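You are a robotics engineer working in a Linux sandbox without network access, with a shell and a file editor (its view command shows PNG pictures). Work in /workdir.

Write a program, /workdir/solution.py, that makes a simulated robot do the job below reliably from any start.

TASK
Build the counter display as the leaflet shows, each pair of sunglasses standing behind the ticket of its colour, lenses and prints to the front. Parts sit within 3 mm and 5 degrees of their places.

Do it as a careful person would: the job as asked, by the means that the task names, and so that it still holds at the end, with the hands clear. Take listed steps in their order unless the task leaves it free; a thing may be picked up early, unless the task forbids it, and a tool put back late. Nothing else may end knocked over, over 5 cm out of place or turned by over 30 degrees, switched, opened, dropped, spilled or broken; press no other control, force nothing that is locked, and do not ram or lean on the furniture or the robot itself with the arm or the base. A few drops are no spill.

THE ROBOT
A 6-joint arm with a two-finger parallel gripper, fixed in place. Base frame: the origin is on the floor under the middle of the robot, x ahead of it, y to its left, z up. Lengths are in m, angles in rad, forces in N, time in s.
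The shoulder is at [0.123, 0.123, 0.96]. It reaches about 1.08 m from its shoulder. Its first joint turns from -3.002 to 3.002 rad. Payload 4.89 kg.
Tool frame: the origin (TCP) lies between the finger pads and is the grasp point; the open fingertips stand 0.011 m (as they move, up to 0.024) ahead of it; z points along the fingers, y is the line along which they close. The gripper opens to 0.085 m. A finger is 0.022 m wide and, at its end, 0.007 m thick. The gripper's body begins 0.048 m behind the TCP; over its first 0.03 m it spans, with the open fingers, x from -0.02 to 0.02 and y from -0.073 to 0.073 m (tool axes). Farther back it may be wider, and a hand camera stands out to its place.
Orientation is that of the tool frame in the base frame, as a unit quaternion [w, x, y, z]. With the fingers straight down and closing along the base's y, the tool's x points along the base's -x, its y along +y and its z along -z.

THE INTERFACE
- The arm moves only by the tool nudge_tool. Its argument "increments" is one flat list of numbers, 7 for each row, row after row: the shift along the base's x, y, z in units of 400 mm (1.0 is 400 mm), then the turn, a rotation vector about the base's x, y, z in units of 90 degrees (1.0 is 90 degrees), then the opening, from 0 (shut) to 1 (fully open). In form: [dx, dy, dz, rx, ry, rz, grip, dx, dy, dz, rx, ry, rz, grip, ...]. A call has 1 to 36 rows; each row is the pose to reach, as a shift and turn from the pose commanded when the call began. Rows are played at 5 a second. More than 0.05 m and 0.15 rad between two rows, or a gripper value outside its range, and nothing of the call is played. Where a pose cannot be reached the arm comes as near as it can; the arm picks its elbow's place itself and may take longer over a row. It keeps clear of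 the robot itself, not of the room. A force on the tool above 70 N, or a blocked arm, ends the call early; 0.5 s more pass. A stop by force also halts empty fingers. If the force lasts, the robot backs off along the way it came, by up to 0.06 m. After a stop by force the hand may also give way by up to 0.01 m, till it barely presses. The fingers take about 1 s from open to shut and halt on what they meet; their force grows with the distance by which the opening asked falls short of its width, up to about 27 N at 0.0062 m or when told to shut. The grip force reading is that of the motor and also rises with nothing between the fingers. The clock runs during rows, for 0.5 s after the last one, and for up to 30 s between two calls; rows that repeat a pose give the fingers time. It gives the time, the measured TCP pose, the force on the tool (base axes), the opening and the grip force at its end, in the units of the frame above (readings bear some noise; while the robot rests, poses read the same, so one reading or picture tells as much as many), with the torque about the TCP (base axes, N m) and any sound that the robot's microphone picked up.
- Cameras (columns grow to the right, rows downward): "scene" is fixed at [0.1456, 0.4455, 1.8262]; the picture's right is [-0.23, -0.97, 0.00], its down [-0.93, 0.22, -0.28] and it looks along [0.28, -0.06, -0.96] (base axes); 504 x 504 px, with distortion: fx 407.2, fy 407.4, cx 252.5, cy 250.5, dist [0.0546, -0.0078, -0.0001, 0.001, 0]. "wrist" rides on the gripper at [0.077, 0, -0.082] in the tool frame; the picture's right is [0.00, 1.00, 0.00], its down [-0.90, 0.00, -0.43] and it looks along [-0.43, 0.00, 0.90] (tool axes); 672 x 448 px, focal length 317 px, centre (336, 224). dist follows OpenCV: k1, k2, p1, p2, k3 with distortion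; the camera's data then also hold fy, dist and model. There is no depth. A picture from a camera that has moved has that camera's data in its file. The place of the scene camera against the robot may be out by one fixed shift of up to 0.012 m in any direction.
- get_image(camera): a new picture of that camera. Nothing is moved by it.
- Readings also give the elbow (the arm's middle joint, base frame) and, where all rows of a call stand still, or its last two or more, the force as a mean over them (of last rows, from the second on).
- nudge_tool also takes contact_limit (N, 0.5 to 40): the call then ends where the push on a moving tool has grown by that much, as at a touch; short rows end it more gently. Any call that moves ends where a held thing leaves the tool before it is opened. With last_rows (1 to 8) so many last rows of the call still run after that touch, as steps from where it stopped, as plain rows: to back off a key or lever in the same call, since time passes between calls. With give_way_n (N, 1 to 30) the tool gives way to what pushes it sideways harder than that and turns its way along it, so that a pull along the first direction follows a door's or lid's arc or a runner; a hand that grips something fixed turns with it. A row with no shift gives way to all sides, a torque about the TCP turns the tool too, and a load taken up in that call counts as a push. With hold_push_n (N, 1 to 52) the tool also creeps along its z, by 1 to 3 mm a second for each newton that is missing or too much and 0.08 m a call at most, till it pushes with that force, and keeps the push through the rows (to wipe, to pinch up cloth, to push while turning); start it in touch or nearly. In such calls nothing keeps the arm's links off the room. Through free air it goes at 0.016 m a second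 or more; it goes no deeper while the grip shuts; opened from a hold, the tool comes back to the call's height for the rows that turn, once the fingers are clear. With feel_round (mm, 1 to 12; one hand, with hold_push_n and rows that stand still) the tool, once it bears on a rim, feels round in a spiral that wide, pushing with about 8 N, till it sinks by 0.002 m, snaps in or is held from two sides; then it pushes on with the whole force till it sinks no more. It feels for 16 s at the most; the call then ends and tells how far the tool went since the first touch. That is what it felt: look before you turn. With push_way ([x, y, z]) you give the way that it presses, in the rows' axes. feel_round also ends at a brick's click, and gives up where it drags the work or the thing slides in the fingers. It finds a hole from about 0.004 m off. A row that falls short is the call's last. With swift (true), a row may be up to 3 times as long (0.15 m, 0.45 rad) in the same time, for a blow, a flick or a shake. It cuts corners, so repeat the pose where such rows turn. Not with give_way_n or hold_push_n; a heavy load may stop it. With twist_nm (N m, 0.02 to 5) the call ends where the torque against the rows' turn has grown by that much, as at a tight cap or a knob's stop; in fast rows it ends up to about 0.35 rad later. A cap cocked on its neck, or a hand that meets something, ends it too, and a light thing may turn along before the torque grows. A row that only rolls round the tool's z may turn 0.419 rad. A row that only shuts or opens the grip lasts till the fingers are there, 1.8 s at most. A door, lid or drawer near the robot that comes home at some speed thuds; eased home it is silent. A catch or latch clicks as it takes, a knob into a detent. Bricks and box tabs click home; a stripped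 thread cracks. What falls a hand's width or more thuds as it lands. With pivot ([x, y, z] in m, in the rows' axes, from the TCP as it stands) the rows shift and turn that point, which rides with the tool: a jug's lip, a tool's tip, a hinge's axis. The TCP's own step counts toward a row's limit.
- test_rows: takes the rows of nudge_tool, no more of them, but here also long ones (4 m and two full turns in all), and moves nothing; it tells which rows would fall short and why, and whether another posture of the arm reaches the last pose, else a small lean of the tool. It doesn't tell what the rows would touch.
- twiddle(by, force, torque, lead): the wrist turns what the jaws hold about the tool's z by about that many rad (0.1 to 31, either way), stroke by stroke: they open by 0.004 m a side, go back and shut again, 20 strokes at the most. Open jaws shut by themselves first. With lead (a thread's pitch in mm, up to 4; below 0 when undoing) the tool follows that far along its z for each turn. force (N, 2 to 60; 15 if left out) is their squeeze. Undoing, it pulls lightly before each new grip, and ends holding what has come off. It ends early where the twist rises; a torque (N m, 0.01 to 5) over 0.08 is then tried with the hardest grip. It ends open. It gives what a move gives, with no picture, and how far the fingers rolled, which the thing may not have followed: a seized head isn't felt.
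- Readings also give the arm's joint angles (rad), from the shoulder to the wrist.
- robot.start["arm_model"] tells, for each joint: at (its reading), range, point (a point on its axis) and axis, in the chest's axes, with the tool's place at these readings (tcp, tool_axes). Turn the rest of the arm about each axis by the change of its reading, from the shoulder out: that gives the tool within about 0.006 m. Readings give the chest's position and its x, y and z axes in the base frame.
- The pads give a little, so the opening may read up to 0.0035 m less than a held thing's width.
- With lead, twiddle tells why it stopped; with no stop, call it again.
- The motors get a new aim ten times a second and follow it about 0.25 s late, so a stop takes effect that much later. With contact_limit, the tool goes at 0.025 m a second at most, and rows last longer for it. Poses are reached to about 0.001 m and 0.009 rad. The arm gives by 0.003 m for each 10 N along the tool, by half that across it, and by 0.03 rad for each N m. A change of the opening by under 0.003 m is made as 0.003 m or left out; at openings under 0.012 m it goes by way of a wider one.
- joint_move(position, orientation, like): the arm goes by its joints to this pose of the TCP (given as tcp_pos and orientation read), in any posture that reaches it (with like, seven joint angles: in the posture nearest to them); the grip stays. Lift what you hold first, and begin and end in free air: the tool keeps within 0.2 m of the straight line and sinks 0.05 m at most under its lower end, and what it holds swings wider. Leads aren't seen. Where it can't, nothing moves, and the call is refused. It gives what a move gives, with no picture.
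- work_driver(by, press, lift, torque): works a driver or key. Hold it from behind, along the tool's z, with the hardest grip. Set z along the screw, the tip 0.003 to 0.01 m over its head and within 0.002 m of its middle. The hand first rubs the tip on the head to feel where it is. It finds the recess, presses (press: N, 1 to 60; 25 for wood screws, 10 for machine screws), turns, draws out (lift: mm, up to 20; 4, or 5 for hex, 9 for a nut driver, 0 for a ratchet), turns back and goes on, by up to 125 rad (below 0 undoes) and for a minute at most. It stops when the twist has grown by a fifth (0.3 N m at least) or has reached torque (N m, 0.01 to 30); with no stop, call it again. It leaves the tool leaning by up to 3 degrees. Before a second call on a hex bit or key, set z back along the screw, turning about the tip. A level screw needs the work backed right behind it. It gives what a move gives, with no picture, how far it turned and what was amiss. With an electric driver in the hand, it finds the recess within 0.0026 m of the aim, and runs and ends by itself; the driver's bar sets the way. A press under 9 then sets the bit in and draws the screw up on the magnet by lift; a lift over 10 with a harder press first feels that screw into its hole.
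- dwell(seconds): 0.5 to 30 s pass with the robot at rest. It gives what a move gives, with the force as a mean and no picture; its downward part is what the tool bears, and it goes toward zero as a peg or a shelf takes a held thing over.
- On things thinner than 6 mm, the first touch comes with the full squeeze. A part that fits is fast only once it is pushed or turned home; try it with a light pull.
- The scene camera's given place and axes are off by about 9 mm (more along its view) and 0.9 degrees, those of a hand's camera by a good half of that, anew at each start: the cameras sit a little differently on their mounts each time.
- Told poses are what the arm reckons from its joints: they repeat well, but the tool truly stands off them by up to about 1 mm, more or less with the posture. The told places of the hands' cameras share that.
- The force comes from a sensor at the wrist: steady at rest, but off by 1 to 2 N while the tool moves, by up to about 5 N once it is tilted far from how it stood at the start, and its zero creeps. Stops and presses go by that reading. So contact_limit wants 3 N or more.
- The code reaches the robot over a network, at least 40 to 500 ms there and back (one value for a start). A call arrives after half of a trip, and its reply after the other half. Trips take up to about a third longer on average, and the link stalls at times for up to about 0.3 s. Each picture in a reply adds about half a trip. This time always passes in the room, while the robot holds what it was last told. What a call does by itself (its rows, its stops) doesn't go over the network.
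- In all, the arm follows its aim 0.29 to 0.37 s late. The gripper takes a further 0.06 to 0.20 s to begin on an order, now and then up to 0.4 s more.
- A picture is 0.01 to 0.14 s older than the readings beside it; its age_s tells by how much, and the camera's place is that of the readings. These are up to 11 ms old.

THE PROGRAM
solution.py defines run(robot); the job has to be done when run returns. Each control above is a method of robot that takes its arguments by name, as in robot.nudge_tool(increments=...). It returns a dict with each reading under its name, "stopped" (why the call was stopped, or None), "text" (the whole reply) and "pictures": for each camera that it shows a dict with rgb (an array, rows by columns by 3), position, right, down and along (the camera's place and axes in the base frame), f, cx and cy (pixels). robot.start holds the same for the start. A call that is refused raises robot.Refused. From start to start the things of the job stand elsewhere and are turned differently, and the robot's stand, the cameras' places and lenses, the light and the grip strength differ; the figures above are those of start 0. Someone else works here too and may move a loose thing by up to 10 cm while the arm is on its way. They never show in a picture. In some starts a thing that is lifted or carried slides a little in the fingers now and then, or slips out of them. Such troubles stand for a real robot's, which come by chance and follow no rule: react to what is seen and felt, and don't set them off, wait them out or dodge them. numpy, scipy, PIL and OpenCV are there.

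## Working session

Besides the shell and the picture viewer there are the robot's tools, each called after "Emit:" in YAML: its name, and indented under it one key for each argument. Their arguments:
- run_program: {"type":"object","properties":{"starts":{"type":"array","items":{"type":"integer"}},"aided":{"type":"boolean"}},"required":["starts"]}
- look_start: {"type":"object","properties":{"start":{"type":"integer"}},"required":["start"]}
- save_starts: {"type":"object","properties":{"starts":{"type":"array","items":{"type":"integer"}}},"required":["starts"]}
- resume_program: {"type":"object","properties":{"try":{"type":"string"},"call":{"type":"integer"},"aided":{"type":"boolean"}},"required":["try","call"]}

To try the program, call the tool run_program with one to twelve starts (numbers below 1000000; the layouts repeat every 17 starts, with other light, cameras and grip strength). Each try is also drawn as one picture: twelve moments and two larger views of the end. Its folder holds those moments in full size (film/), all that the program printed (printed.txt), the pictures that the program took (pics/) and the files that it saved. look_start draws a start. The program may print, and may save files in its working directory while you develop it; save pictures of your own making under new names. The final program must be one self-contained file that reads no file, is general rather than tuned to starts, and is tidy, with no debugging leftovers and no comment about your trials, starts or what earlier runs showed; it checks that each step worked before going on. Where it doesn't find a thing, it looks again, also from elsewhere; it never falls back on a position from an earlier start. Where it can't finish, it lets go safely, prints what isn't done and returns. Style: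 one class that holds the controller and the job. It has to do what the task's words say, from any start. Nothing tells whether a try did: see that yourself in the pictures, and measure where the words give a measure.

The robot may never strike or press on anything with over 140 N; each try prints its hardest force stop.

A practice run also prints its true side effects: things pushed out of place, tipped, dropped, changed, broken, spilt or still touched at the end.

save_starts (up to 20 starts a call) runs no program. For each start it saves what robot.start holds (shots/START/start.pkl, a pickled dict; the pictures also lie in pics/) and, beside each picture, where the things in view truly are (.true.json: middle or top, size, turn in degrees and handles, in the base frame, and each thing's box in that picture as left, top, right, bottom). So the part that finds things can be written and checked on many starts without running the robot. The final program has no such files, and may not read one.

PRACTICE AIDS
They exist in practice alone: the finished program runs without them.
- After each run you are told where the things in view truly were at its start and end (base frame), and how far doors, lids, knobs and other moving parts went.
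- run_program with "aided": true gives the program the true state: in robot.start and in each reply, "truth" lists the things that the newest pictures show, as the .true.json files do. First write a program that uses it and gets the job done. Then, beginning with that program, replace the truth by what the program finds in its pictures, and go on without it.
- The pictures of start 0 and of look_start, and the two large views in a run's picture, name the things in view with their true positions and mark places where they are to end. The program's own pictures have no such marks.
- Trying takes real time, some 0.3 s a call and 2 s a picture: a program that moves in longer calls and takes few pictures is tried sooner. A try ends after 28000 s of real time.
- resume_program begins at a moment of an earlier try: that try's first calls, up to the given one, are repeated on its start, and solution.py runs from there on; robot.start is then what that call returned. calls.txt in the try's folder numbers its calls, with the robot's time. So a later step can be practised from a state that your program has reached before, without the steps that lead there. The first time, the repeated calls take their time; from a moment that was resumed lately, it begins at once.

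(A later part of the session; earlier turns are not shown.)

```bash
cd /workdir && sed -n 1,310p part3.py
```

```text
    # ------------------------------------------------------------ taking stock

    def spot_base(self, view, frame, size):
        """The base's rough pose, from the colour of its wood."""
        tint = tints(view.smooth)
        usual = np.median(tint[tint[..., 2] > np.percentile(tint[..., 2], 60)], axis=0)
        wood = ramp(tint[..., 0] - usual[0], 0.08, 0.25) * ramp(tint[..., 2] - usual[2], -1.8, -1.4)
        return self.bars(BASE, [view], [wood.astype(np.float32)], frame, size, 1)[0][0]

    def calibrate(self, scene):
        """Looks at the base from several sides and finds its pose, the table's colour and the hand camera's true mount."""
        rough = self.spot_base(scene, pose(600, 300), (1200, 1800))
        heading = yaw_of(rough) + np.sign(rough[:2, 1] @ (rough[:2, 3] - self.arm.root[:2])) * np.pi / 2
        self.fixtures = [solids(pose(*rough[:3, 3], heading - np.pi / 2), np.array([block(2000, 700, -50, 150)]))]
        views, sightings = [], []
        for swing, pitch, roll, distance in ((0, -5, 0, 340), (-90, -5, 0, 330), (-30, -5, 30, 300), (0, 30, 0, 300),
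                                             (30, -5, -30, 300), (90, -5, 0, 330), (0, 0, 0, 270)):
            view = self.look(apply(rough, (0, 0, 22)), distance, heading + swing * DEG, pitch * DEG, roll * DEG)
            if not views:
                rough = self.spot_base(view, rough, (600, 450))
            tries = [self.search(BASE, rough @ pose(yaw=flip), [view], (20, 20, 24, 0, 0, 3 * DEG), (4, 4, 8, 1, 1, 1.5 * DEG))
                     for flip in ((0,) if views else (0, np.pi))]
            tries = [self.search(BASE, T, [view], (4, 4, 6, 0, 0, DEG), (1, 1, 2, 1, 1, 0.5 * DEG)) for T, _ in tries]
            seen = self.fit(BASE, max(tries, key=lambda t: t[1])[0], [view], (5, 5, 5, 0.02, 0.02, 0.02))
            view.slopes.clear()
            if seen.good > 0.55:
                views.append(view)
                sightings.append(inv(self.camera(view)) @ seen.T)
                rough = pose(*seen.T[:3, 3], yaw_of(seen.T))
        if len(views) < 5:
            raise Setback("the base was not found")

        def misses(x):
            return np.concatenate([(pixels(v, apply(inv(v.tool @ self.eye @ twist(x[4:])) @ rough @ pose(*x[:4]), BASE.P[::20]))
                                    - pixels(v, apply(M, BASE.P[::20]))).ravel() for v, M in zip(views, sightings)])

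        x = least_squares(misses, np.zeros(10), x_scale=(5, 5, 5, 0.02, 5, 5, 5, 0.01, 0.01, 0.01), loss="soft_l1").x
        self.eye = self.eye @ twist(x[4:])
        self.base = thing_at(BASE, rough @ pose(*x[:4]))
        self.table, self.heading, self.things = self.base.T[2, 3], heading, [self.base]
        around = np.array([a + s * np.subtract(b, a) for a, b in rim(400, 224, 0) for s in np.linspace(0, 1, 30)])
        shown = [(view, *self.project(view, self.base.T, around)) for view in views]
        self.cast = np.median(np.vstack([tints(sample(view.smooth, uv[ok])) for view, uv, ok in shown]), axis=0)
        return views

    def fit_mount(self, things, views):
        """Refines the hand camera's mount, the table's height and the poses of things that rest on it, all at once."""
        def rest(x, i):
            return things[i].T @ pose(x[7 + 3 * i], x[8 + 3 * i], x[6], x[9 + 3 * i])

        for thing in things:
            thing.T = pose(*thing.T[:2, 3], self.table, yaw_of(thing.T))
        x = self.adjust([(view, thing.form, lambda x, v=view, i=i: inv(v.tool @ self.eye @ twist(x[:6])) @ rest(x, i), ())
                         for view in views for i, thing in enumerate(things)],
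                        (5, 5, 5, 0.01, 0.01, 0.01, 3) + (5, 5, 0.02) * len(things), (5, 4, 3, 2, 1.5)).x
        self.eye, self.table = self.eye @ twist(x[:6]), self.table + x[6]
        for i, thing in enumerate(things):
            thing.T = rest(x, i)

    def read_leaflet(self, bench):
        """Finds the leaflet's plan; gives its pose and the colour that it shows over each post."""
        for across in (130, 20, 240, -100, -220):
            view = self.look(apply(bench, (across, 195, 45)), 310, self.heading, 30 * DEG)
            tries = [T if T[:2, 0] @ bench[:2, 0] > 0 else T @ pose(yaw=np.pi) for T, _ in
                     self.bars(PLAN, [view], [self.tone(view, "wood")], bench @ pose(across, 230), (500, 220), 4)]
            T, score = max((self.search(PLAN, T, [view], (16, 20, 0, 0, 0, 0.2), (2, 2, 1, 1, 1, 0.03)) for T in tries),
                           key=lambda t: t[1])
            seen = self.fit(PLAN, T, [view], (3, 3, 1, 0.02, 0.005, 0.03))
            if seen.good > 0.7 and seen.count > 0.6 * len(PLAN.P):
                break
        else:
            raise Setback("the leaflet's plan was not found")
        view = self.look(apply(seen.T, (0, 0, 45)), 220, yaw_of(seen.T) + np.pi / 2, 35 * DEG)
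        T = self.fit(PLAN, seen.T, [view], (3, 3, 1, 0.02, 0.005, 0.03)).T @ SHEET
        spots = [(x, y) for y in (-56, 16) for x in (-85, 85)]
        patch = np.array([(x, y, 0) for x in range(-70, 71, 2) for y in range(-12, 13, 2)])
        tint = np.array([tints(sample(view.smooth, self.project(view, T, (patch + (*spot, 0)) * PLAN_SCALE)[0]))[:, :2].mean(0)
                         for spot in spots])
        hue = dict(zip(COLOURS, np.array([(0.9, 0.45), (0.2, -1), (-0.4, 0.9), (-0.85, -0.5)])))
        order = max(itertools.permutations(COLOURS), key=lambda names: sum(t @ hue[n] for t, n in zip(tint, names)))
        DBG("plan", order, tint - tint.mean(0))
        return T, dict(zip(spots, order))

    def fill_racks(self, views):
        """Finds the parts that stand in the racks."""
        for rack in [t for t in self.things if t.form in RACKS]:
            for at, forms in RACKS[rack.form]:
                if any(t.on is rack and apart(t.slot, at) < 1 for t in self.things):
                    continue
                parts = [thing_at(form, rack.T @ at, None, rack, slot=at) for form in forms]
                part, seen = max(((part, self.fit_seated(part, self.best_views(views, part.form, part.T))) for part in parts),
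                                 key=lambda pair: pair[1].good)
                DBG("rack", part.form.name, seen.good)
                if seen.good > 0.35 or part.form is MIRROR:
                    part.T = seen.T
                    if part.form is TICKET:
                        strip = [(x, 0, 22) for x in range(-14, 15, 2)]
                        shown = [(v, *self.project(v, part.T, strip)) for v in self.best_views(views, TICKET, part.T)]
                        part.colour = max(COLOURS, key=lambda c: sum(sample(self.tone(v, c), uv)[ok].sum() for v, uv, ok in shown))
                    self.things.append(part)

    def fit_seated(self, part, views, span=1.0):
        """Fits a part that stands in a hole or slot, where it may lean."""
        others = self.around(part)
        T = part.on.T @ part.slot
        about = T @ pose(z=7)
        if part.form is MIRROR:
            T = self.search(MIRROR, T, views, (3, 0, 0, 0.07, 0, 0.012), (1, 1, 1, 0.007, 1, 0.012), others, about)[0]
            return self.fit(MIRROR, T, views, (1, 0.5, 0.5, 0.02, 0.001, 0.01), others, about)
        step = min(1 / part.form.size[2], 0.04)
        lean = 0.08 if part.form is TICKET else 0.02
        T = self.search(part.form, T, views, (span, span, 0, lean, 0.02, 0), (1, 1, 1, step, step, 1), others, about)[0]
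        return self.fit(part.form, T, views, (0.6, 0.6, 0.4, lean / 2, 0.01, 0.02), others, about)

    def around(self, thing):
        return [t for t in self.things if t is not thing and apart(t.T, thing.T) < 330]

    def missing(self):
        wanted = [(POST_RACK, None, 1), (TICKET_RACK, None, 1), (STAND, None, 1), (HEADER, None, 1), (CRADLE, None, 4),
                  *((GLASSES, colour, 1) for colour in COLOURS), (UPRIGHT, None, 2), (TALL_POST, None, 2), (MIRROR, None, 1),
                  *((TICKET, colour, 1) for colour in COLOURS), (SHORT_POST, None, 2)]
        counts = [(form, colour, n - sum(t.form is form and t.colour == colour for t in self.things)) for form, colour, n in wanted]
        return [entry for entry in counts if entry[2] > 0]

    def take_stock(self):
        """Calibrates the camera, reads the leaflet and finds every part."""
        scene = self.make_view(self.robot.start["pictures"]["scene"], False)
        self.move(raised(self.tool, max(0, self.table + 290 - self.tool[2, 3])))
        try:
            views = self.calibrate(scene)
        except Setback:
            self.travel(self.within_reach(pose(380, -150, self.table + 320) @ DOWN))
            views = self.calibrate(self.picture("scene"))
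        bench = pose(*self.base.T[:3, 3], self.heading - np.pi / 2)
        self.fixtures = [solids(bench, np.array([block(2000, 700, -50, 0), block(700, 330, 0, 215, 560, -100),
                                                 block(700, 700, 0, 190, -560, 0), block(700, 370, 0, 215, 560, 200)]))]
        sheet, colours = self.read_leaflet(bench)
        self.fixtures.append(solids(sheet, LEAFLET))
        stations = ((-400, 80, 20), (-420, -150, 20), (-130, -190, 0), (130, -190, 0), (330, -150, 0), (520, -130, -20), (420, 70, -20))
        for shift, pitch in ((0, 5), (90, 20), (-70, -10)):
            views += [self.look(apply(bench, (u + shift * np.sign(u), v, 20)), 400, self.heading + swing * DEG, pitch * DEG)
                      for u, v, swing in stations]
            for stage in ((POST_RACK, TICKET_RACK, STAND, HEADER, CRADLE), (GLASSES, SHORT_POST)):
                for form, colour, count in self.missing():
                    if form in stage:
                        self.things += self.find(form, views, bench @ pose(0, -20), (1300, 720), count, colour, self.things)
                if STAND in stage:
                    self.fit_mount([t for t in self.things if t.form in (BASE, POST_RACK, TICKET_RACK, HEADER, CRADLE)], views)
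                    self.fill_racks(views)
                for view in views:
                    view.slopes.clear()
            if not self.missing():
                break
        else:
            raise Setback("not found: " + ", ".join(f"{colour or ''} {form.name}".strip() for form, colour, _ in self.missing()))
        across = np.concatenate([apply(inv(bench) @ t.T, t.form.P)[:, 0] for t in self.things])
        self.fixtures = [solids(raised(bench, self.table - bench[2, 3]),
                                np.array([block(2000, 800, -50, -6), block(400, 800, 0, 220, across.max() + 290),
                                          block(400, 800, 0, 120, across.min() - 320)])), solids(sheet, LEAFLET)]
        self.list_seats(colours)
        DBG("stock", [(t.form.name, t.colour, (inv(bench) @ t.T)[:2, 3].round()) for t in self.things])

    def list_seats(self, colours):
        """The seats in the leaflet's order.

        Each tells its step, its part, the seats beneath it, its pose on the base, how deep the part goes in,
        and how far in front of it the hand stops to see it.
        """
        def seat(step, form, on, at, depth, aside, colour=None):
            self.seats.append(Record(step=step, form=form, on=on, at=at, depth=depth, aside=aside, colour=colour, part=None))
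            return self.seats[-1]

        uprights = [seat(1, UPRIGHT, [], pose(x, 74, 6), 16, 0) for x in (-75, 75)]
        mirror = seat(2, MIRROR, uprights, pose(0, 74, 22), 150, 22)
        seat(3, HEADER, uprights + [mirror], pose(0, 74, 160), 12, 45)
        posts = {(x, y): seat(4, form, [], pose(x, y, 6), 16, 0)
                 for form, y in ((TALL_POST, 16), (SHORT_POST, -56)) for x in (-85, 85)}
        cradles = {spot: seat(5 + (spot[1] > 0), CRADLE, [posts[spot]], posts[spot].at @ pose(0, -6, posts[spot].form.boxes[0, 1, 2]),
                              10, 55) for spot in colours}
        for spot, cradle in cradles.items():
            seat(7, TICKET, [cradle], cradle.at @ pose(0, -19.5, 15), 7, 22, colours[spot])
        for spot, cradle in cradles.items():
            seat(8, GLASSES, [cradle], cradle.at @ pose(0, 6, 16), 6, 0, colours[spot])

    # ------------------------------------------------------------ keeping track

    def shift(self, thing, T):
        """Notes a thing's new pose; what stands on it goes along."""
        change = T @ inv(thing.T)
        for other in self.things:
            if other is thing or other.on is thing:
                other.T = change @ other.T

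    def locate(self, thing, views, trust=True):
        """Finds a thing that stands on the table again, also if it was moved; tells whether it is in sight."""
        others = self.around(thing)
        seen = self.refine(thing.form, thing.T, views, thing.colour, others, 4.0)
        if self.convincing(thing.form, seen):
            if trust or apart(seen.T, thing.T) > 4:
                self.shift(thing, seen.T)
            return True
        found = self.find(thing.form, views, thing.T, np.add(thing.form.bar[0], (260, 260)), 1, thing.colour,
                          [t for t in others if t.on is not thing])
        DBG("moved?", thing.form.name, thing.colour, seen.good, seen.count, [apart(f.T, thing.T) for f in found])
        for match in found:
            turned = not thing.form.sided and match.T[:2, 0] @ thing.T[:2, 0] < 0
            self.shift(thing, match.T @ pose(yaw=np.pi * turned))
        return bool(found)

    def sight(self, part):
        """Looks at a part and its neighbours, until the part is found."""
        carrier = part.on or part
        for distance, swing, pitch in ((230, 0, 5), (340, 0, 5), (330, -50, 15), (330, 50, -10)):
            top = apply(part.T, (0, 0, 0.7 * part.form.size[2]))
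            view = self.look(top, distance, self.bearing(part.T) + swing * DEG, pitch * DEG)
            found = self.locate(carrier, [view])
            for other in self.things:
                if other.on is None and other is not carrier and self.project(view, other.T, other.form.P)[1].mean() > 0.8:
                    self.locate(other, [view], trust=False)
            if found and part.on:
                seen = self.fit_seated(part, [view])
                found = self.convincing(part.form, seen) or part.form is MIRROR
                part.T = seen.T if found else part.T
            if found:
                return view
        raise Setback(f"the {part.form.name} was not found")

    def read_front(self, part):
        """Turns a part's own frame so that its print is on the front."""
        heading = yaw_of(part.T) + np.sign(part.T[:2, 1] @ (part.T[:2, 3] - self.arm.root[:2])) * np.pi / 2
        view = self.look(apply(part.T, (0, 0, 15)), 190, heading - np.pi / 2, 0.0, 38 * DEG)
        printed, front = self.lettered(part, view)
        if printed != front:
            part.T = part.T @ pose(yaw=np.pi)
            if part.on:
                part.slot = part.slot @ pose(yaw=np.pi)

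    # ------------------------------------------------------------ handling

    @staticmethod
    def grasps(form):
        """Each way to hold a part: its cost, the tool's pose in the part's frame, and the width between the jaws."""
        found = []
        for rank, (yaw, x, y, z, past) in enumerate(form.grips):
            width = form.size[0 if yaw else 1] - 2 * abs(y)
            for tilt, flip in itertools.product(range(-56, 57, 8), (0, 180)):
                G = (pose(x, y, z, (yaw + flip) * DEG) @ turn("y", tilt * DEG) @ DOWN @ pose(z=past - fingertip(width)))
                if gaps(*solids(G, hand_boxes(width)[6:]), *solids(np.eye(4), form.boxes)).min() > 0.5:
                    found.append((abs(tilt) / 8 + (tilt / 30) ** 2 + abs(x) / 8 + 0.6 * (rank % 2) + yaw / 180, G, width))
        return sorted(found, key=lambda grasp: grasp[0])

    def approach_cost(self, T, gap, part, supports, lift):
        """What it costs to come down onto the tool pose T and rise from it; infinite where that can't be done."""
        ends = np.array([T, raised(T, lift)])
        if not self.reaches(ends).all():
            return np.inf
        way = self.within_reach([raised(T, dz) for dz in (0, 8, 20, 35, 50, 70, 90, 120)])
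        room = self.clearance(way, gap, [t for t in self.things if t is not part and t not in supports]).min()
        if supports:
            boxes = [np.concatenate(p) for p in zip(*(solids(t.T, t.form.boxes) for t in supports))]
            room = min(room, gaps(*solids(T, hand_boxes(gap)), *boxes).min() + 4)
        spare = self.posture(ends).spare.min()
        return np.inf if room < 1.5 or T[2, 3] < self.table else 40 / room + 0.1 * max(25 - spare, 0)

    def plan_grasp(self, part, seat, jaws=None):
        """The best grasp for taking a part from where it is to its seat, or None."""
        best = None
        goals = [self.base.T @ seat.at @ pose(yaw=2 * np.pi * k / part.form.turns) for k in range(part.form.turns)]
        lift = 30 + (part.on.form.size[2] - part.slot[2, 3] if part.on else 0)
        for cost, G, width in self.grasps(part.form):
            if best and cost + 1.4 > best.cost:
                break
            if not self.reaches(part.T @ G) or jaws is not None and G[:3, 1] @ jaws < 0.5:
                continue
            supports = [self.base] + [s.part for s in seat.on if s.form is CRADLE and s.part]
            placing, k = min((self.approach_cost(goal @ G, width + 7, part, supports, seat.depth + 8), k)
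                             for k, goal in enumerate(goals))
            if best and cost + placing > best.cost or np.isinf(placing):
                continue
            for slack, toll in ((22, 0), (14, 1), (8, 3)):
                total = cost + placing + toll + self.approach_cost(part.T @ G, width + slack, part, [part.on] if part.on else [], lift)
                if np.isfinite(total) and (best is None or total < best.cost):
                    best = Record(cost=total, G=G, width=width, opening=width + slack, lift=lift,
                                  turn=pose(yaw=2 * np.pi * k / part.form.turns))
        return best

    def pick(self, part, grasp, first_view):
        """Takes a part and lifts it clear."""
        DBG("grasp", grasp.cost, grasp.G[:3, 3], np.degrees(np.arccos(-grasp.G[2, 2])), grasp.opening)
        above = self.headroom(part, part.T @ grasp.G, grasp.opening) + 22
        self.travel(self.within_reach(raised(part.T @ grasp.G, above)), grasp.opening)
        view = self.picture()
        if part.on:
            seen = self.fit(part.form, part.T, [view], (1.2, 1.2, 0.3, 0.004, 0.004, 0.02), self.around(part))
        else:
            seen = self.fit(part.form, part.T, [view], (2, 2, 0.3, 0, 0, 4 / part.form.size[0]), self.around(part))
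        DBG("pregrasp", seen.good, seen.count, seen.x[:3], np.degrees(seen.x[3:]))
        if not self.convincing(part.form, seen) and part.form is not MIRROR:
            raise Setback(f"the {part.form.name} is no longer where it was")
        part.T = seen.T
        T = part.T @ grasp.G
        self.move(self.within_reach(raised(T, above - 14)), 8.0)
        if not self.move(T, 4.0, contact_limit=8) and apart(self.tool, T) > 2:
            self.move(self.within_reach(raised(T, above)))
            raise Setback(f"the fingers met something on their way round the {part.form.name}")
        self.set_opening(0)
        DBG("gripped", self.gap, grasp.width, self.force, (inv(T) @ self.tool)[:3, 3])
        if not grasp.width - 5 < self.gap < grasp.width + 3 or self.gap < 0.6 * grasp.width - 1:
            self.set_opening(grasp.opening)
            self.move(self.within_reach(raised(T, above)))
```

```bash
cd /workdir && sed -n 311,620p part3.py
```

```text
            raise Setback(f"the fingers missed the {part.form.name}")
        self.take_hold(part, grasp)
        up = part.T[:3, 2] if part.on else np.array([0, 0, 1.0])
        part.on = None
        self.move(shifted(self.tool, up * grasp.lift), 6.0)
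        self.fit_held(self.picture())

    def take_hold(self, part, grasp):
        """Notes how a part sits in the fingers that have just shut on it; they square it up between them."""
        miss = inv(self.tool) @ part.T @ grasp.G
        self.grip = twist(np.r_[miss[:3, 3], rotvec(miss)] * (1, 0, 1, 0, 1, 0)) @ inv(grasp.G)
        self.held, part.width, part.anchor = part, grasp.width, self.grip

    @staticmethod
    def headroom(part, T, opening):
        """How far the tool has to rise from T for its fingertips to pass the part's top."""
        return apply(part.T, part.form.P)[:, 2].max() - apply(T, [(x, 0, fingertip(opening)) for x in (-11, 11)])[:, 2].min()

    def fit_held(self, view, jolted=False):
        """Measures how the part sits in the fingers; tells how far it has gone.

        By its own weight it can only slide down and swing toward hanging straight; a jolt can move it any way.
        """
        part, form = self.held, self.held.form
        before, anchor = self.tool @ self.grip, self.tool @ part.anchor
        pads = self.tool @ pose(z=fingertip(part.width) - 9)
        pads = pads @ turn("y", np.arctan2(-pads[2, 0], -pads[2, 2]))
        step = 1 / np.linalg.norm(apply(inv(pads) @ anchor, form.P)[:, ::2], axis=1).max()
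        middle = apply(inv(pads) @ anchor, form.boxes[0].mean(0))
        hanging = np.clip(-np.arctan2(middle[0], max(middle[2], 8)), -0.7, 0.7)
        free = jolted or abs(hanging) > 0.1
        plain = self.in_colour(view, part.colour)
        probes = [(0, 0, 3, 0, 0, 0), (0, 0, 0, 0, 3 * step, 0)]

        def settle(T, loose):
            sigma = (0.3, 0.5, 0.1, 0.003, 0.001, 0.003) if form is MIRROR else (0.3 + 0.4 * loose, 0.5, 0.7, 0.003, 0.003 + 0.012 * loose, 0.003)
            seen = self.fit(form, T, [view], sigma, (), pads, False)
            change = inv(pads) @ seen.T @ inv(anchor) @ pads
            seen.change = np.r_[change[:3, 3], rotvec(change)]
            seen.worth = (self.search(form, seen.T, [plain], (0,) * 6, (1,) * 6, (), pads, probes)[1]
                          - 0.02 * abs(seen.change[0]) - 0.17 * abs(seen.change[4]))
            return seen

        seen = settle(anchor, jolted)
        if form is not MIRROR:
            slides = np.arange(3 - 6 * jolted, min(24, self.headroom(part, self.tool, part.width)), 6)
            swings = 0.15 * np.arange(round(min(hanging, 0) / 0.15) - jolted, round(max(hanging, 0) / 0.15) + jolted + 1)
            moved = max((settle(self.search(form, pads @ twist((0, 0, slide, 0, swing, 0)) @ inv(pads) @ anchor, [plain],
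                                            (1 * free, 0, 3, 0, 0.075 * free, 0), (1, 1, 1, 1, 1.2 * step, 1), (), pads, probes)[0], free)
                         for slide in slides for swing in swings), key=lambda t: t.worth)
            slid = moved.worth > seen.worth + 0.08 and self.convincing(form, moved)
            DBG("held", form.name, "J" * jolted, *[(t.worth, t.good, t.change[:3], np.degrees(t.change[4])) for t in (seen, moved)[:1 + (moved.worth > seen.worth + 0.03)]], "SLID" * int(slid))
            if slid:
                seen, part.anchor = moved, inv(self.tool) @ moved.T
        DBG.fit(self, form, seen, [view], ())
        if self.convincing(form, seen):
            self.grip = inv(self.tool) @ seen.T
        part.T = self.tool @ self.grip
        return np.linalg.norm(apply(part.T, form.P) - apply(before, form.P), axis=1).max()

    def fit_placed(self, part, views, T=None):
        """Fits a part that sits on the display, near its known pose or near T."""
        form, others = part.form, self.around(part)
        T = part.T if T is None else T
        flat = form in (CRADLE, HEADER, GLASSES)
        T = self.search(form, T, views, (1.5, 1.5, 0, 0, 0, 0.03 * flat), (0.5, 0.5, 1, 1, 1, 0.01), others, None,
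                        [(2, 0, 0, 0, 0, 0), (0, 2, 0, 0, 0, 0)])[0]
        return self.fit(form, T, views, (0.7, 0.7, 0.3, 0.008, 0.002 if flat else 0.008, 0.015), others)

    def measure_seat(self, seat, view):
        """The pose that a part takes in its seat, from what the picture shows of the base and of the parts beneath."""
        seen = self.fit(BASE, self.base.T, [view], (1.5, 1.5, 0.5, 0, 0, 0.004), self.around(self.base))
        DBG("base", seen.good, seen.count, seen.x[:3], np.degrees(seen.x[5]))
        found = self.convincing(BASE, seen)
        if found and seen.count >= 80:
            self.shift(self.base, seen.T)
        goal = self.base.T @ seat.at
        offsets = []
        for below in (s for s in seat.on if s.form is not MIRROR):
            part = below.part
            seen = self.fit_placed(part, [view])
            DBG("carrier", part.form.name, seen.good, seen.count, (inv(self.base.T @ below.at) @ seen.T)[:3, 3], np.degrees(rotvec(inv(self.base.T @ below.at) @ seen.T)))
            if self.convincing(part.form, seen):
                part.T, found = seen.T, True
            if part.form is CRADLE:
                goal = part.T @ inv(below.at) @ seat.at
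                goal = pose(*goal[:3, 3], yaw_of(goal))
            else:
                top = (0, 0, part.form.size[2])
                offsets.append(apply(part.T, top) - apply(self.base.T @ below.at, top))
        if offsets:
            goal = shifted(goal, np.mean(offsets, axis=0) * (1, 1, 0))
        return goal if found else None

    def insert(self, seat, goal, offsets):
        """Lowers the held part into its seat, trying beside the aim where it lands on the rim; tells whether it went in.

        A ticket or a pair of sunglasses is only set down, as a push would tip its cradle.
        """
        home = goal @ inv(self.grip)
        floor, limit = {TICKET: (1.5, 3), GLASSES: (0.3, 3), MIRROR: (-6, 3)}.get(seat.form, (-6, 8))
        for offset in offsets:
            aim = shifted(home, goal[:3, :2] @ offset)
            if not self.align(raised(aim, seat.depth + 3), contact_limit=4):
                return False
            heights = np.r_[np.arange(seat.depth + 2, max(seat.depth - 12, 8), -1.0), np.arange(seat.depth - 12, 8, -4),
                            np.arange(floor, min(8, seat.depth + 2), 1.0)[::-1], floor]
            self.play([raised(aim, h) for h in heights], contact_limit=limit)
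            if seat.form is MIRROR and 1 < self.tool[2, 3] - home[2, 3] < seat.depth - 15:
                self.move(raised(aim, floor), 3.0, contact_limit=8)
            left = self.tool[2, 3] - home[2, 3]
            DBG("insert", offset, left, self.force, (inv(goal) @ self.tool @ self.grip)[:3, 3])
            if left < (30 if seat.form is MIRROR else 0.35 * seat.depth + 0.5):
                return True
            self.move(raised(self.tool, max(seat.depth + 4 - left, 3)), 4.0)
            if self.fit_held(self.picture(), True) > 1.5:
                break
        return False

    def hover(self, goal, height, extra):
        """The tool's pose that holds the part so high over a goal, and up to so much higher as the arm reaches."""
        poses = np.array([raised(goal @ inv(self.grip), height + more) for more in np.linspace(extra, 0, 10)])
        return poses[np.argmax(np.r_[self.reaches(poses[:-1], 2), True])]

    def regrip(self, grasp):
        """Stands the held plate on the base, and takes a new hold on it with the fingers loosely round it."""
        part = self.held
        rest = self.base.T @ REST @ grasp.rest
        self.travel(self.hover(rest, 8, 22))
        self.fit_held(self.picture())
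        self.move(self.hover(rest, 8, 0), 5.0)
        self.move(raised(rest @ inv(self.grip), -8), 1.5, contact_limit=4)
        DBG("rested", self.force, (inv(rest) @ self.tool @ self.grip)[:3, 3])
        self.held = None
        self.set_opening(part.width + 7)
        self.move(rest @ grasp.G, 4.0, contact_limit=8)
        self.set_opening(0)
        part.T = rest
        self.take_hold(part, grasp)
        self.move(raised(self.tool, 25), 6.0)
        self.fit_held(self.picture())

    def place(self, seat, grasp):
        """Carries the held part to its seat, puts it in and lets go."""
        part = self.held
        for offsets in AIMS:
            beside = self.base.T @ pose(0, -seat.aside) @ seat.at @ grasp.turn
            self.travel(self.hover(beside, seat.depth + 8, 20))
            self.fit_held(self.picture())
            jolted = not self.move(self.hover(beside, seat.depth + 8, 0), 5.0, contact_limit=4)
            view = self.picture()
            if self.fit_held(view, jolted) > 3 or jolted:
                self.move(self.hover(beside, seat.depth + 8, 0), 5.0, contact_limit=4)
                view = self.picture()
            goal = self.measure_seat(seat, view)
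            if goal is None:
                self.sight(self.base)
                continue
            goal = goal @ grasp.turn
            if self.move(self.hover(goal, seat.depth + 8, 0), 5.0, contact_limit=4) and self.insert(seat, goal, offsets):
                break
            self.move(self.within_reach(raised(self.tool, 12)), 4.0)
            self.fit_held(self.picture(), True)
        else:
            raise Setback(f"the {seat.form.name} did not go into its seat")
        self.picture()
        part.T, part.on, part.slot, self.held = goal @ inv(grasp.turn), self.base, seat.at, None
        self.set_opening(max(part.width + 7, 13))
        self.move(self.within_reach(raised(self.tool, self.headroom(part, self.tool, self.opening) + 18)), 8.0)
        seen = self.fit_placed(part, [self.picture()])
        DBG("placed", part.form.name, seen.good, seen.count, (inv(self.base.T @ seat.at) @ seen.T)[:3, 3], np.degrees(rotvec(inv(self.base.T @ seat.at) @ seen.T)))
        part.T, seat.part = seen.T if self.convincing(part.form, seen) else part.T, part

    def draw_near(self, thing, distance):
        """Draws the base or a cradle toward the robot, with the fingertips behind the base or in the cradle's recess."""
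        side = np.sign(thing.T[:2, 1] @ (self.arm.root[:2] - thing.T[:2, 3]))
        start, others = thing.T, [t for t in self.things if t is not thing]
        wall, top, depth = (-95 * side, 22, 12) if thing is self.base else (6 + 16.5 * side, 22, 4.5)
        for tilt, flip in itertools.product((10, 20, 30, 40, 50), (1, -1)):
            hook = pose(0, wall - side * (depth * np.tan(tilt * DEG) + 4), top - depth, flip * side * 90 * DEG)
            T = start @ hook @ turn("y", flip * tilt * DEG) @ DOWN @ pose(11 * flip, 0, -fingertip(60))
            way = np.array([raised(T, 35), raised(T, 15)] + [shifted(T, start[:3, 1] * side * d) for d in np.linspace(0, distance + 4, 8)])
            self.grip = inv(T) @ start
            if self.reaches(way, 3).all() and self.clearance(way, 60, others, None if thing is self.base else thing).min() > 3:
                break
        else:
            raise Setback(f"the {thing.form.name} cannot be drawn within reach")
        DBG("draw", distance, tilt, flip)
        self.travel(way[0], 60.0)
        seen = self.fit(thing.form, start, [self.picture()], (2, 2, 0.3, 0, 0, 0.02), self.around(thing))
        if not self.convincing(thing.form, seen):
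            raise Setback(f"the {thing.form.name} is no longer where it was")
        way = seen.T @ inv(start) @ way
        self.move(way[2], 3.0, contact_limit=5)
        self.move(way[-1], 4.0, contact_limit=25)
        DBG("drawn", self.force, (inv(way[-1]) @ self.tool)[:3, 3])
        self.shift(thing, seen.T @ pose(0, side * distance))
        self.move(shifted(self.tool, start[:3, 1] * side * -3), 3.0)
        self.move(self.within_reach(raised(self.tool, 45)), 8.0)

    def bring_base_within_reach(self):
        """Draws the base nearer, by less than 5 cm, where the arm cannot lift a part over its seat."""
        origin = self.base.T
        for _ in range(3):
            spare = min(self.posture(np.array([raised(self.base.T @ seat.at @ G, seat.depth + 8) for cost, G, _ in
                                               self.grasps(seat.form) if cost < 4])).spare.max() for seat in self.seats[:4])
            distance = min(14 - 1.1 * spare, 46 - apart(origin, self.base.T))
            DBG("spare", spare)
            if spare > 8 or distance < 3:
                return
            self.draw_near(self.base, distance)
            self.sight(self.base)

    def bring_cradle_within_reach(self, part, seat):
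        side = np.sign(part.T[:2, 1] @ (self.arm.root[:2] - part.T[:2, 3]))
        start = part.T
        for distance in range(15, 200, 15):
            part.T = start @ pose(0, side * distance)
            if self.plan_grasp(part, seat):
                break
        part.T = start
        self.draw_near(part, distance + 8)

    def choose_part(self, seat):
        """The part for a seat, such that the parts left over suit the seats left over."""
        parts = [t for t in self.things if t.form is seat.form and t.colour == seat.colour and all(s.part is not t for s in self.seats)]
        seats = [seat] + [s for s in self.seats if s.form is seat.form and s.colour == seat.colour and not s.part and s is not seat]
        if len(parts) < len(seats):
            seats = seats[:len(parts)]
        if not parts:
            raise Setback("no part")
        if len(parts) == 1 or seat.form is not CRADLE:
            return min(parts, key=lambda t: self.radius(t.T))
        costs = [[getattr(self.plan_grasp(part, s), "cost", 100 + 50 * (s is seat)) for part in parts] for s in seats]
        DBG("NOTE costs", np.array(costs))
        return parts[linear_sum_assignment(costs)[1][0]]

    def fill(self, seat):
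        """Brings a part of the right kind to a seat."""
        part = self.choose_part(seat)
        DBG("=====", seat.form.name, seat.colour, seat.at[:3, 3])
        DBG.state(self)
        view = self.sight(part)
        if part.form.lettering:
            self.read_front(part)
        grasp = self.plan_grasp(part, seat)
        if grasp is None and part.form is CRADLE:
            self.bring_cradle_within_reach(part, seat)
            view = self.sight(part)
            grasp = self.plan_grasp(part, seat)
        if grasp is None and part.form is MIRROR:
            rest = Record(at=REST, on=[], depth=0)
            grasp = self.plan_grasp(part, rest)
            if grasp:
                self.pick(part, grasp, view)
                part.T = self.base.T @ REST @ grasp.turn
                final = self.plan_grasp(part, seat, grasp.G[:3, 1])
                final.rest = grasp.turn
                self.regrip(final)
                self.place(seat, final)
                return
        if grasp is None:
            raise Setback(f"no grasp was found for the {part.form.name}")
        self.pick(part, grasp, view)
        self.place(seat, grasp)

    def inspect(self):
        for swing in (-45, 45):
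            self.look(apply(self.base.T, (0, 0, 80)), 330, self.heading + swing * DEG, 45 * DEG)

    def build(self):
        try:
            if not self.seats:
                self.take_stock()
                DBG.state(self)
            if not self.seats[0].part:
                self.bring_base_within_reach()
            for seat in self.seats:
                for attempt in range(3):
                    try:
                        if not seat.part and all(s.part for s in seat.on):
                            self.fill(seat)
                        break
                    except Setback as setback:
                        DBG("SETBACK", setback)
                        lost = [t for t in self.things if t.astray]
                        if lost:
                            DBG.state(self)
                            DBG("NOTE lost at", lost[0].T[:3, 3])
                            self.move(self.within_reach(raised(self.tool, 30)))
                            self.look(lost[0].T[:3, 3] * (1, 1, 0) + (0, 0, self.table), 330)
                            self.picture("scene")
                            self.things.remove(lost[0])
                            print("lost", lost[0].form.name)
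                            break
                        if self.held or attempt == 2:
                            raise
            DBG.state(self)
            self.inspect()
        except Setback as setback:
            print("Not done:", setback)
        except GeneratorExit:
            print("astray")


def run(robot):
    DisplayBuilder(robot).build()
```

```bash
cd /workdir && cat dbg.py wrapper.py sm.py viz.py z2.py ed.py mk.sh lg.sh
```

```text
import numpy as np,pickle,time,io
def forms():
    import main
    return {f.name:f for f in vars(main).values() if isinstance(f,main.Record) and hasattr(f,'P')}
def dump(obj,path):
    F={id(f):n for n,f in forms().items()}
    p=pickle.Pickler(open(path,'wb'));p.persistent_id=lambda o:F.get(id(o));p.dump(obj)
def load(path):
    F=forms();u=pickle.Unpickler(open(path,'rb'));u.persistent_load=lambda n:F[n];return u.load()
class D:
    f=None;robot=None;fits=None;echo=False
    def start(s,robot): s.f=open('dbg.txt','w');s.robot=robot;s.fits=open('fits.pkl','wb');s.t=time.time()
    def fmt(s,x):
        if isinstance(x,np.ndarray): return '['+' '.join(s.fmt(v) for v in x)+']'
        if isinstance(x,(list,tuple)): return '('+' '.join(s.fmt(v) for v in x)+')'
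        if isinstance(x,(float,np.floating)): return ('%.2f'%x if abs(x)<10 else '%.1f'%x)
        return str(x)
    def __call__(s,*a):
        t='#%d '%(s.robot.n if s.robot else 0)+' '.join(s.fmt(x) for x in a)
        if s.f: s.f.write(t+'\n');s.f.flush()
        if s.echo: print(t)
    def move(s,c,goal,options):
        r=c.reading
        snd=[l[:90] for l in r['text'].split('\n') if 'reach' in l or 'sound' in l or 'heard' in l]
        if r['stopped'] or snd: s('  move',str(r['stopped'])[:60],c.tool[:3,3]-goal[:3,3],'gap',c.gap,'F',c.force,snd)
    def view(s,c,v): v.n=s.robot.n if s.robot else 0
    def state(s,c):
        if s.f:
            dump({k:v for k,v in vars(c).items() if k not in('robot','reading')},'state%d.pkl'%s.robot.n);pickle.dump(dict(cast=c.cast),open('state.pkl','wb'))
    def fit(s,c,form,res,views,others):
        if s.fits: pickle.dump(dict(n=s.robot.n,form=form.name,T=res.T,good=res.good,count=res.count,eye=c.eye,views=[v.n for v in views],others=[(o.form.name,o.T) for o in others]),s.fits);s.fits.flush()
DBG=D()
import sys,os; sys.path.insert(0,'/workdir')
import main,dbg
from rec import Rec
def run(robot):
    robot=Rec(robot); dbg.DBG.start(robot)
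    if os.path.exists('/workdir/resume.txt'):
        c=main.DisplayBuilder.__new__(main.DisplayBuilder)
        vars(c).update(dbg.load('/workdir/'+open('/workdir/resume.txt').read().strip()));c.robot=robot
        c.take_reading(robot.dwell(seconds=0.5));c.build()
    else: main.run(robot)
# sm.py run... : only the unusual
import sys,re,glob,numpy as np,rec
from main import pose,apply,inv,DEG
def nums(s): return [float(x) for x in re.findall(r'-?\d+\.?\d*',s)]
SEAT={'ticket':[(x,y-25.5,z+27) for x in(-85,85) for y,z in((-56,42),(16,92))],'cradle':[(x,y-6,z+11) for x in(-85,85) for y,z in((-56,42),(16,92))],'sunglasses':[(x,y,z+39.7) for x in(-85,85) for y,z in((-56,42),(16,92))],
 'upright':[(-75,74,89),(75,74,89)],'mirror':[(0,74,91)],'header':[(0,74,178)],'tall post':[(-85,16,54),(85,16,54)],'short post':[(-85,-56,29),(85,-56,29)]}
def score(d):
    L=rec.read(d);seen={};B=None
    for a,k,r in L[-14:]:
        tr=r.get('truth') or [];tr=tr['things'] if isinstance(tr,dict) else tr
        for t in tr:
            if 'display base' in t['name']: B=pose(t['centre'][0]*1000,t['centre'][1]*1000,740,t['yaw']*DEG);by=t['yaw']
        for t in tr:
            kind=[k for k in SEAT if k in t['name']]
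            if kind and B is not None:
                p=apply(inv(B),np.array(t['centre'])*1000);e=p-np.array(SEAT[kind[0]]);i=np.argmin(np.linalg.norm(e,axis=1))
                sym={'upright':180,'mirror':180,'tall post':90,'short post':90}.get(kind[0],360)
                seen[(t['name'],i)]=(e[i],(t['yaw']-by+sym/2)%sym-sym/2,t.get('tilt',0))
    if seen: print('  truth n=%d'%len(seen),'; '.join('%s %s yaw%.0f tilt%s'%(k[0],np.round(e,0),y,t) for k,(e,y,t) in seen.items() if np.linalg.norm(e)>2.6 or abs(y)>3 or t>2))
for d in [d for a in sys.argv[1:] for d in sorted(glob.glob('runs/'+a+'*'))]:
    print('==',d[5:],open(d+'/printed.txt').read().strip()[:200].replace('\n',' | '));cur='';ins=[];out=[]
    def flush():
        global ins,out
        if len(ins)>1 or out: print(' ',cur,'ins',' '.join(ins[:9]),'|',' | '.join(out)[:330])
        ins=[];out=[]
    for l in open(d+'/dbg.txt'):
        l=l.strip();w=l.split()
        if '=====' in l: flush();cur=w[0]+' '+' '.join(x for x in w[2:4] if x!='None' and x[0]!='[')
        elif w[1]=='insert': ins.append('%.0f'%nums(l.split(')')[1])[0])
        elif 'SLID' in l: v=nums(l.split('(')[-1]);out.append('%s slid%s x%.1f z%.1f r%.0f g%.2f'%(w[0],'J' if ' J ' in l else '',v[2],v[4],v[5],v[1]))
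        elif w[1]=='placed':
            v=nums(l.split('placed')[1])
            if v[0]<0.65 or np.linalg.norm(v[2:5])>2.3 or max(np.abs(v[5:]))>2: out.append(l)
        elif w[1] in('SETBACK','moved?','draw','NOTE') and 'costs' not in l: out.append(l[:90])
        elif w[1]=='travel' and nums(l.split(None,4)[4])[0]<-2: out.append(l)
    flush();score(d)
import sys,pickle,glob,numpy as np,cv2
import main,rec
from main import *
from dev import stack
np.set_printoptions(suppress=True,precision=2,linewidth=200)
FORMS={f.name:f for f in vars(main).values() if isinstance(f,Record) and hasattr(f,'P')}
class R: pass
def rundir(s): return s if '/' in str(s) else sorted(glob.glob('runs/*_start%s'%s))[-1]
def load(s,want=None):
    d=rundir(s);L=rec.read(d);r=R();r.start=L[0][2];c=DisplayBuilder(r);V={}
    for n,(name,kw,res) in enumerate(L[1:],1):
        if name=='get_image':
            if want is None or n in want:
                cam=kw['camera'];V[n]=c.make_view(res['pictures'][cam],cam=='wrist');V[n].n=n
        elif 'tcp_pos' in res: c.take_reading(res)
    F=[];f=open(d+'/fits.pkl','rb')
    try:
        while True: F.append(pickle.load(f))
    except EOFError: pass
    c.eye=F[-1]['eye'];c.table=740.
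    try: c.cast=pickle.load(open(d+'/state.pkl','rb'))['cast']
    except Exception: pass
    return c,V,F,L
def overlay(c,v,items,s=2,crop=None):
    im=cv2.resize(np.clip(v.rgb[...,::-1]*min(2,215/np.percentile(v.rgb,97)),0,255).astype(np.uint8),None,fx=s,fy=s,interpolation=cv2.INTER_CUBIC);U=[np.zeros((0,2))]
    for k,(m,T,others) in enumerate(items):
        uv=c.visible(v,m,T,others).uv
        U.append(uv)
        for p in uv: cv2.circle(im,tuple(np.clip(np.round(((p+.5)*s-.5)*16),-99999,99999).astype(int)),12,[(0,0,255),(0,255,0),(255,0,255),(255,255,0)][k%4],-1,cv2.LINE_AA,4)
    U=np.vstack(U)
    if crop is not None and len(U):
        a=(np.maximum(U.min(0)-crop,0)*s).astype(int);b=((U.max(0)+crop)*s).astype(int);im=im[a[1]:b[1],a[0]:b[0]]
    im=np.ascontiguousarray(im[::-1,::-1]);cv2.putText(im,str(v.n),(3,14),0,.5,(0,255,255));return im
def items(F,n,only=None):
    return [(f.get('mouth') or FORMS[f['form']],f['T'],[Record(form=FORMS[a],T=T) for a,T in f['others']]) for f in F if f['n']==n and f['views'][-1]==n and (only is None or only in f['form'])]
if __name__=='__main__':
    # viz.py start scale percol n n n ...   (n:form crops to that form; n: draws nothing)
    s,per=float(sys.argv[2]),int(sys.argv[3]);specs=[a.split(':') for a in sys.argv[4:]]
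    c,V,F,L=load(sys.argv[1],{int(a[0]) for a in specs})
    ims=[overlay(c,V[int(a[0])],items(F,int(a[0]),(a[1] or '-') if len(a)>1 else None),s,25 if len(a)>1 else None) for a in specs]
    stack([ims[i:i+per] for i in range(0,len(ims),per)],'v/a.png')
from viz import *
# z2.py x0 x1 y0 y1 scale run:n ... : overlay crops side by side
x0,x1,y0,y1,s=map(int,sys.argv[1:6]);ims=[]
for a in sys.argv[6:]:
    r,ns=a.split(':');ns=[int(n) for n in ns.split(',')];c,V,F,L=load('runs/'+r,set(ns))
    for n in ns:
        im=overlay(c,V[n],[i for i in items(F,n) if i[0] is not BASE],s)[s*y0:s*y1,s*x0:s*x1].copy();cv2.putText(im,str(n),(3,14),0,.5,(0,255,255));ims.append(im)
stack([[i] for i in ims],'v/a.png') if 0 else cv2.imwrite('v/a.png',np.hstack(ims))
def sub(f,a,b,n=1):
    s=open(f).read(); assert s.count(a)>=1,(f,a); open(f,'w').write(s.replace(a,b) if n==0 else s.replace(a,b,n))
def between(f,a,b,new):
    s=open(f).read(); i=s.index(a); j=s.index(b,i); open(f,'w').write(s[:i]+new+s[j:])
cat /workdir/part1.py /workdir/part2.py /workdir/part3.py > /workdir/main.py
# lg.sh run_start [from]
grep -v -E "travel (None|0|30) |stock|rack |plan " runs/$1/dbg.txt | sed -e 's/stopped in row \([0-9]*\): the force on the tool changed by as much[ a]*/touch@\1 /' | awk -v a=${2:-0} -v b=${3:-9999} '{n=substr($1,2)+0; if(n>=a&&n<=b) print}' | cut -c1-170
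```

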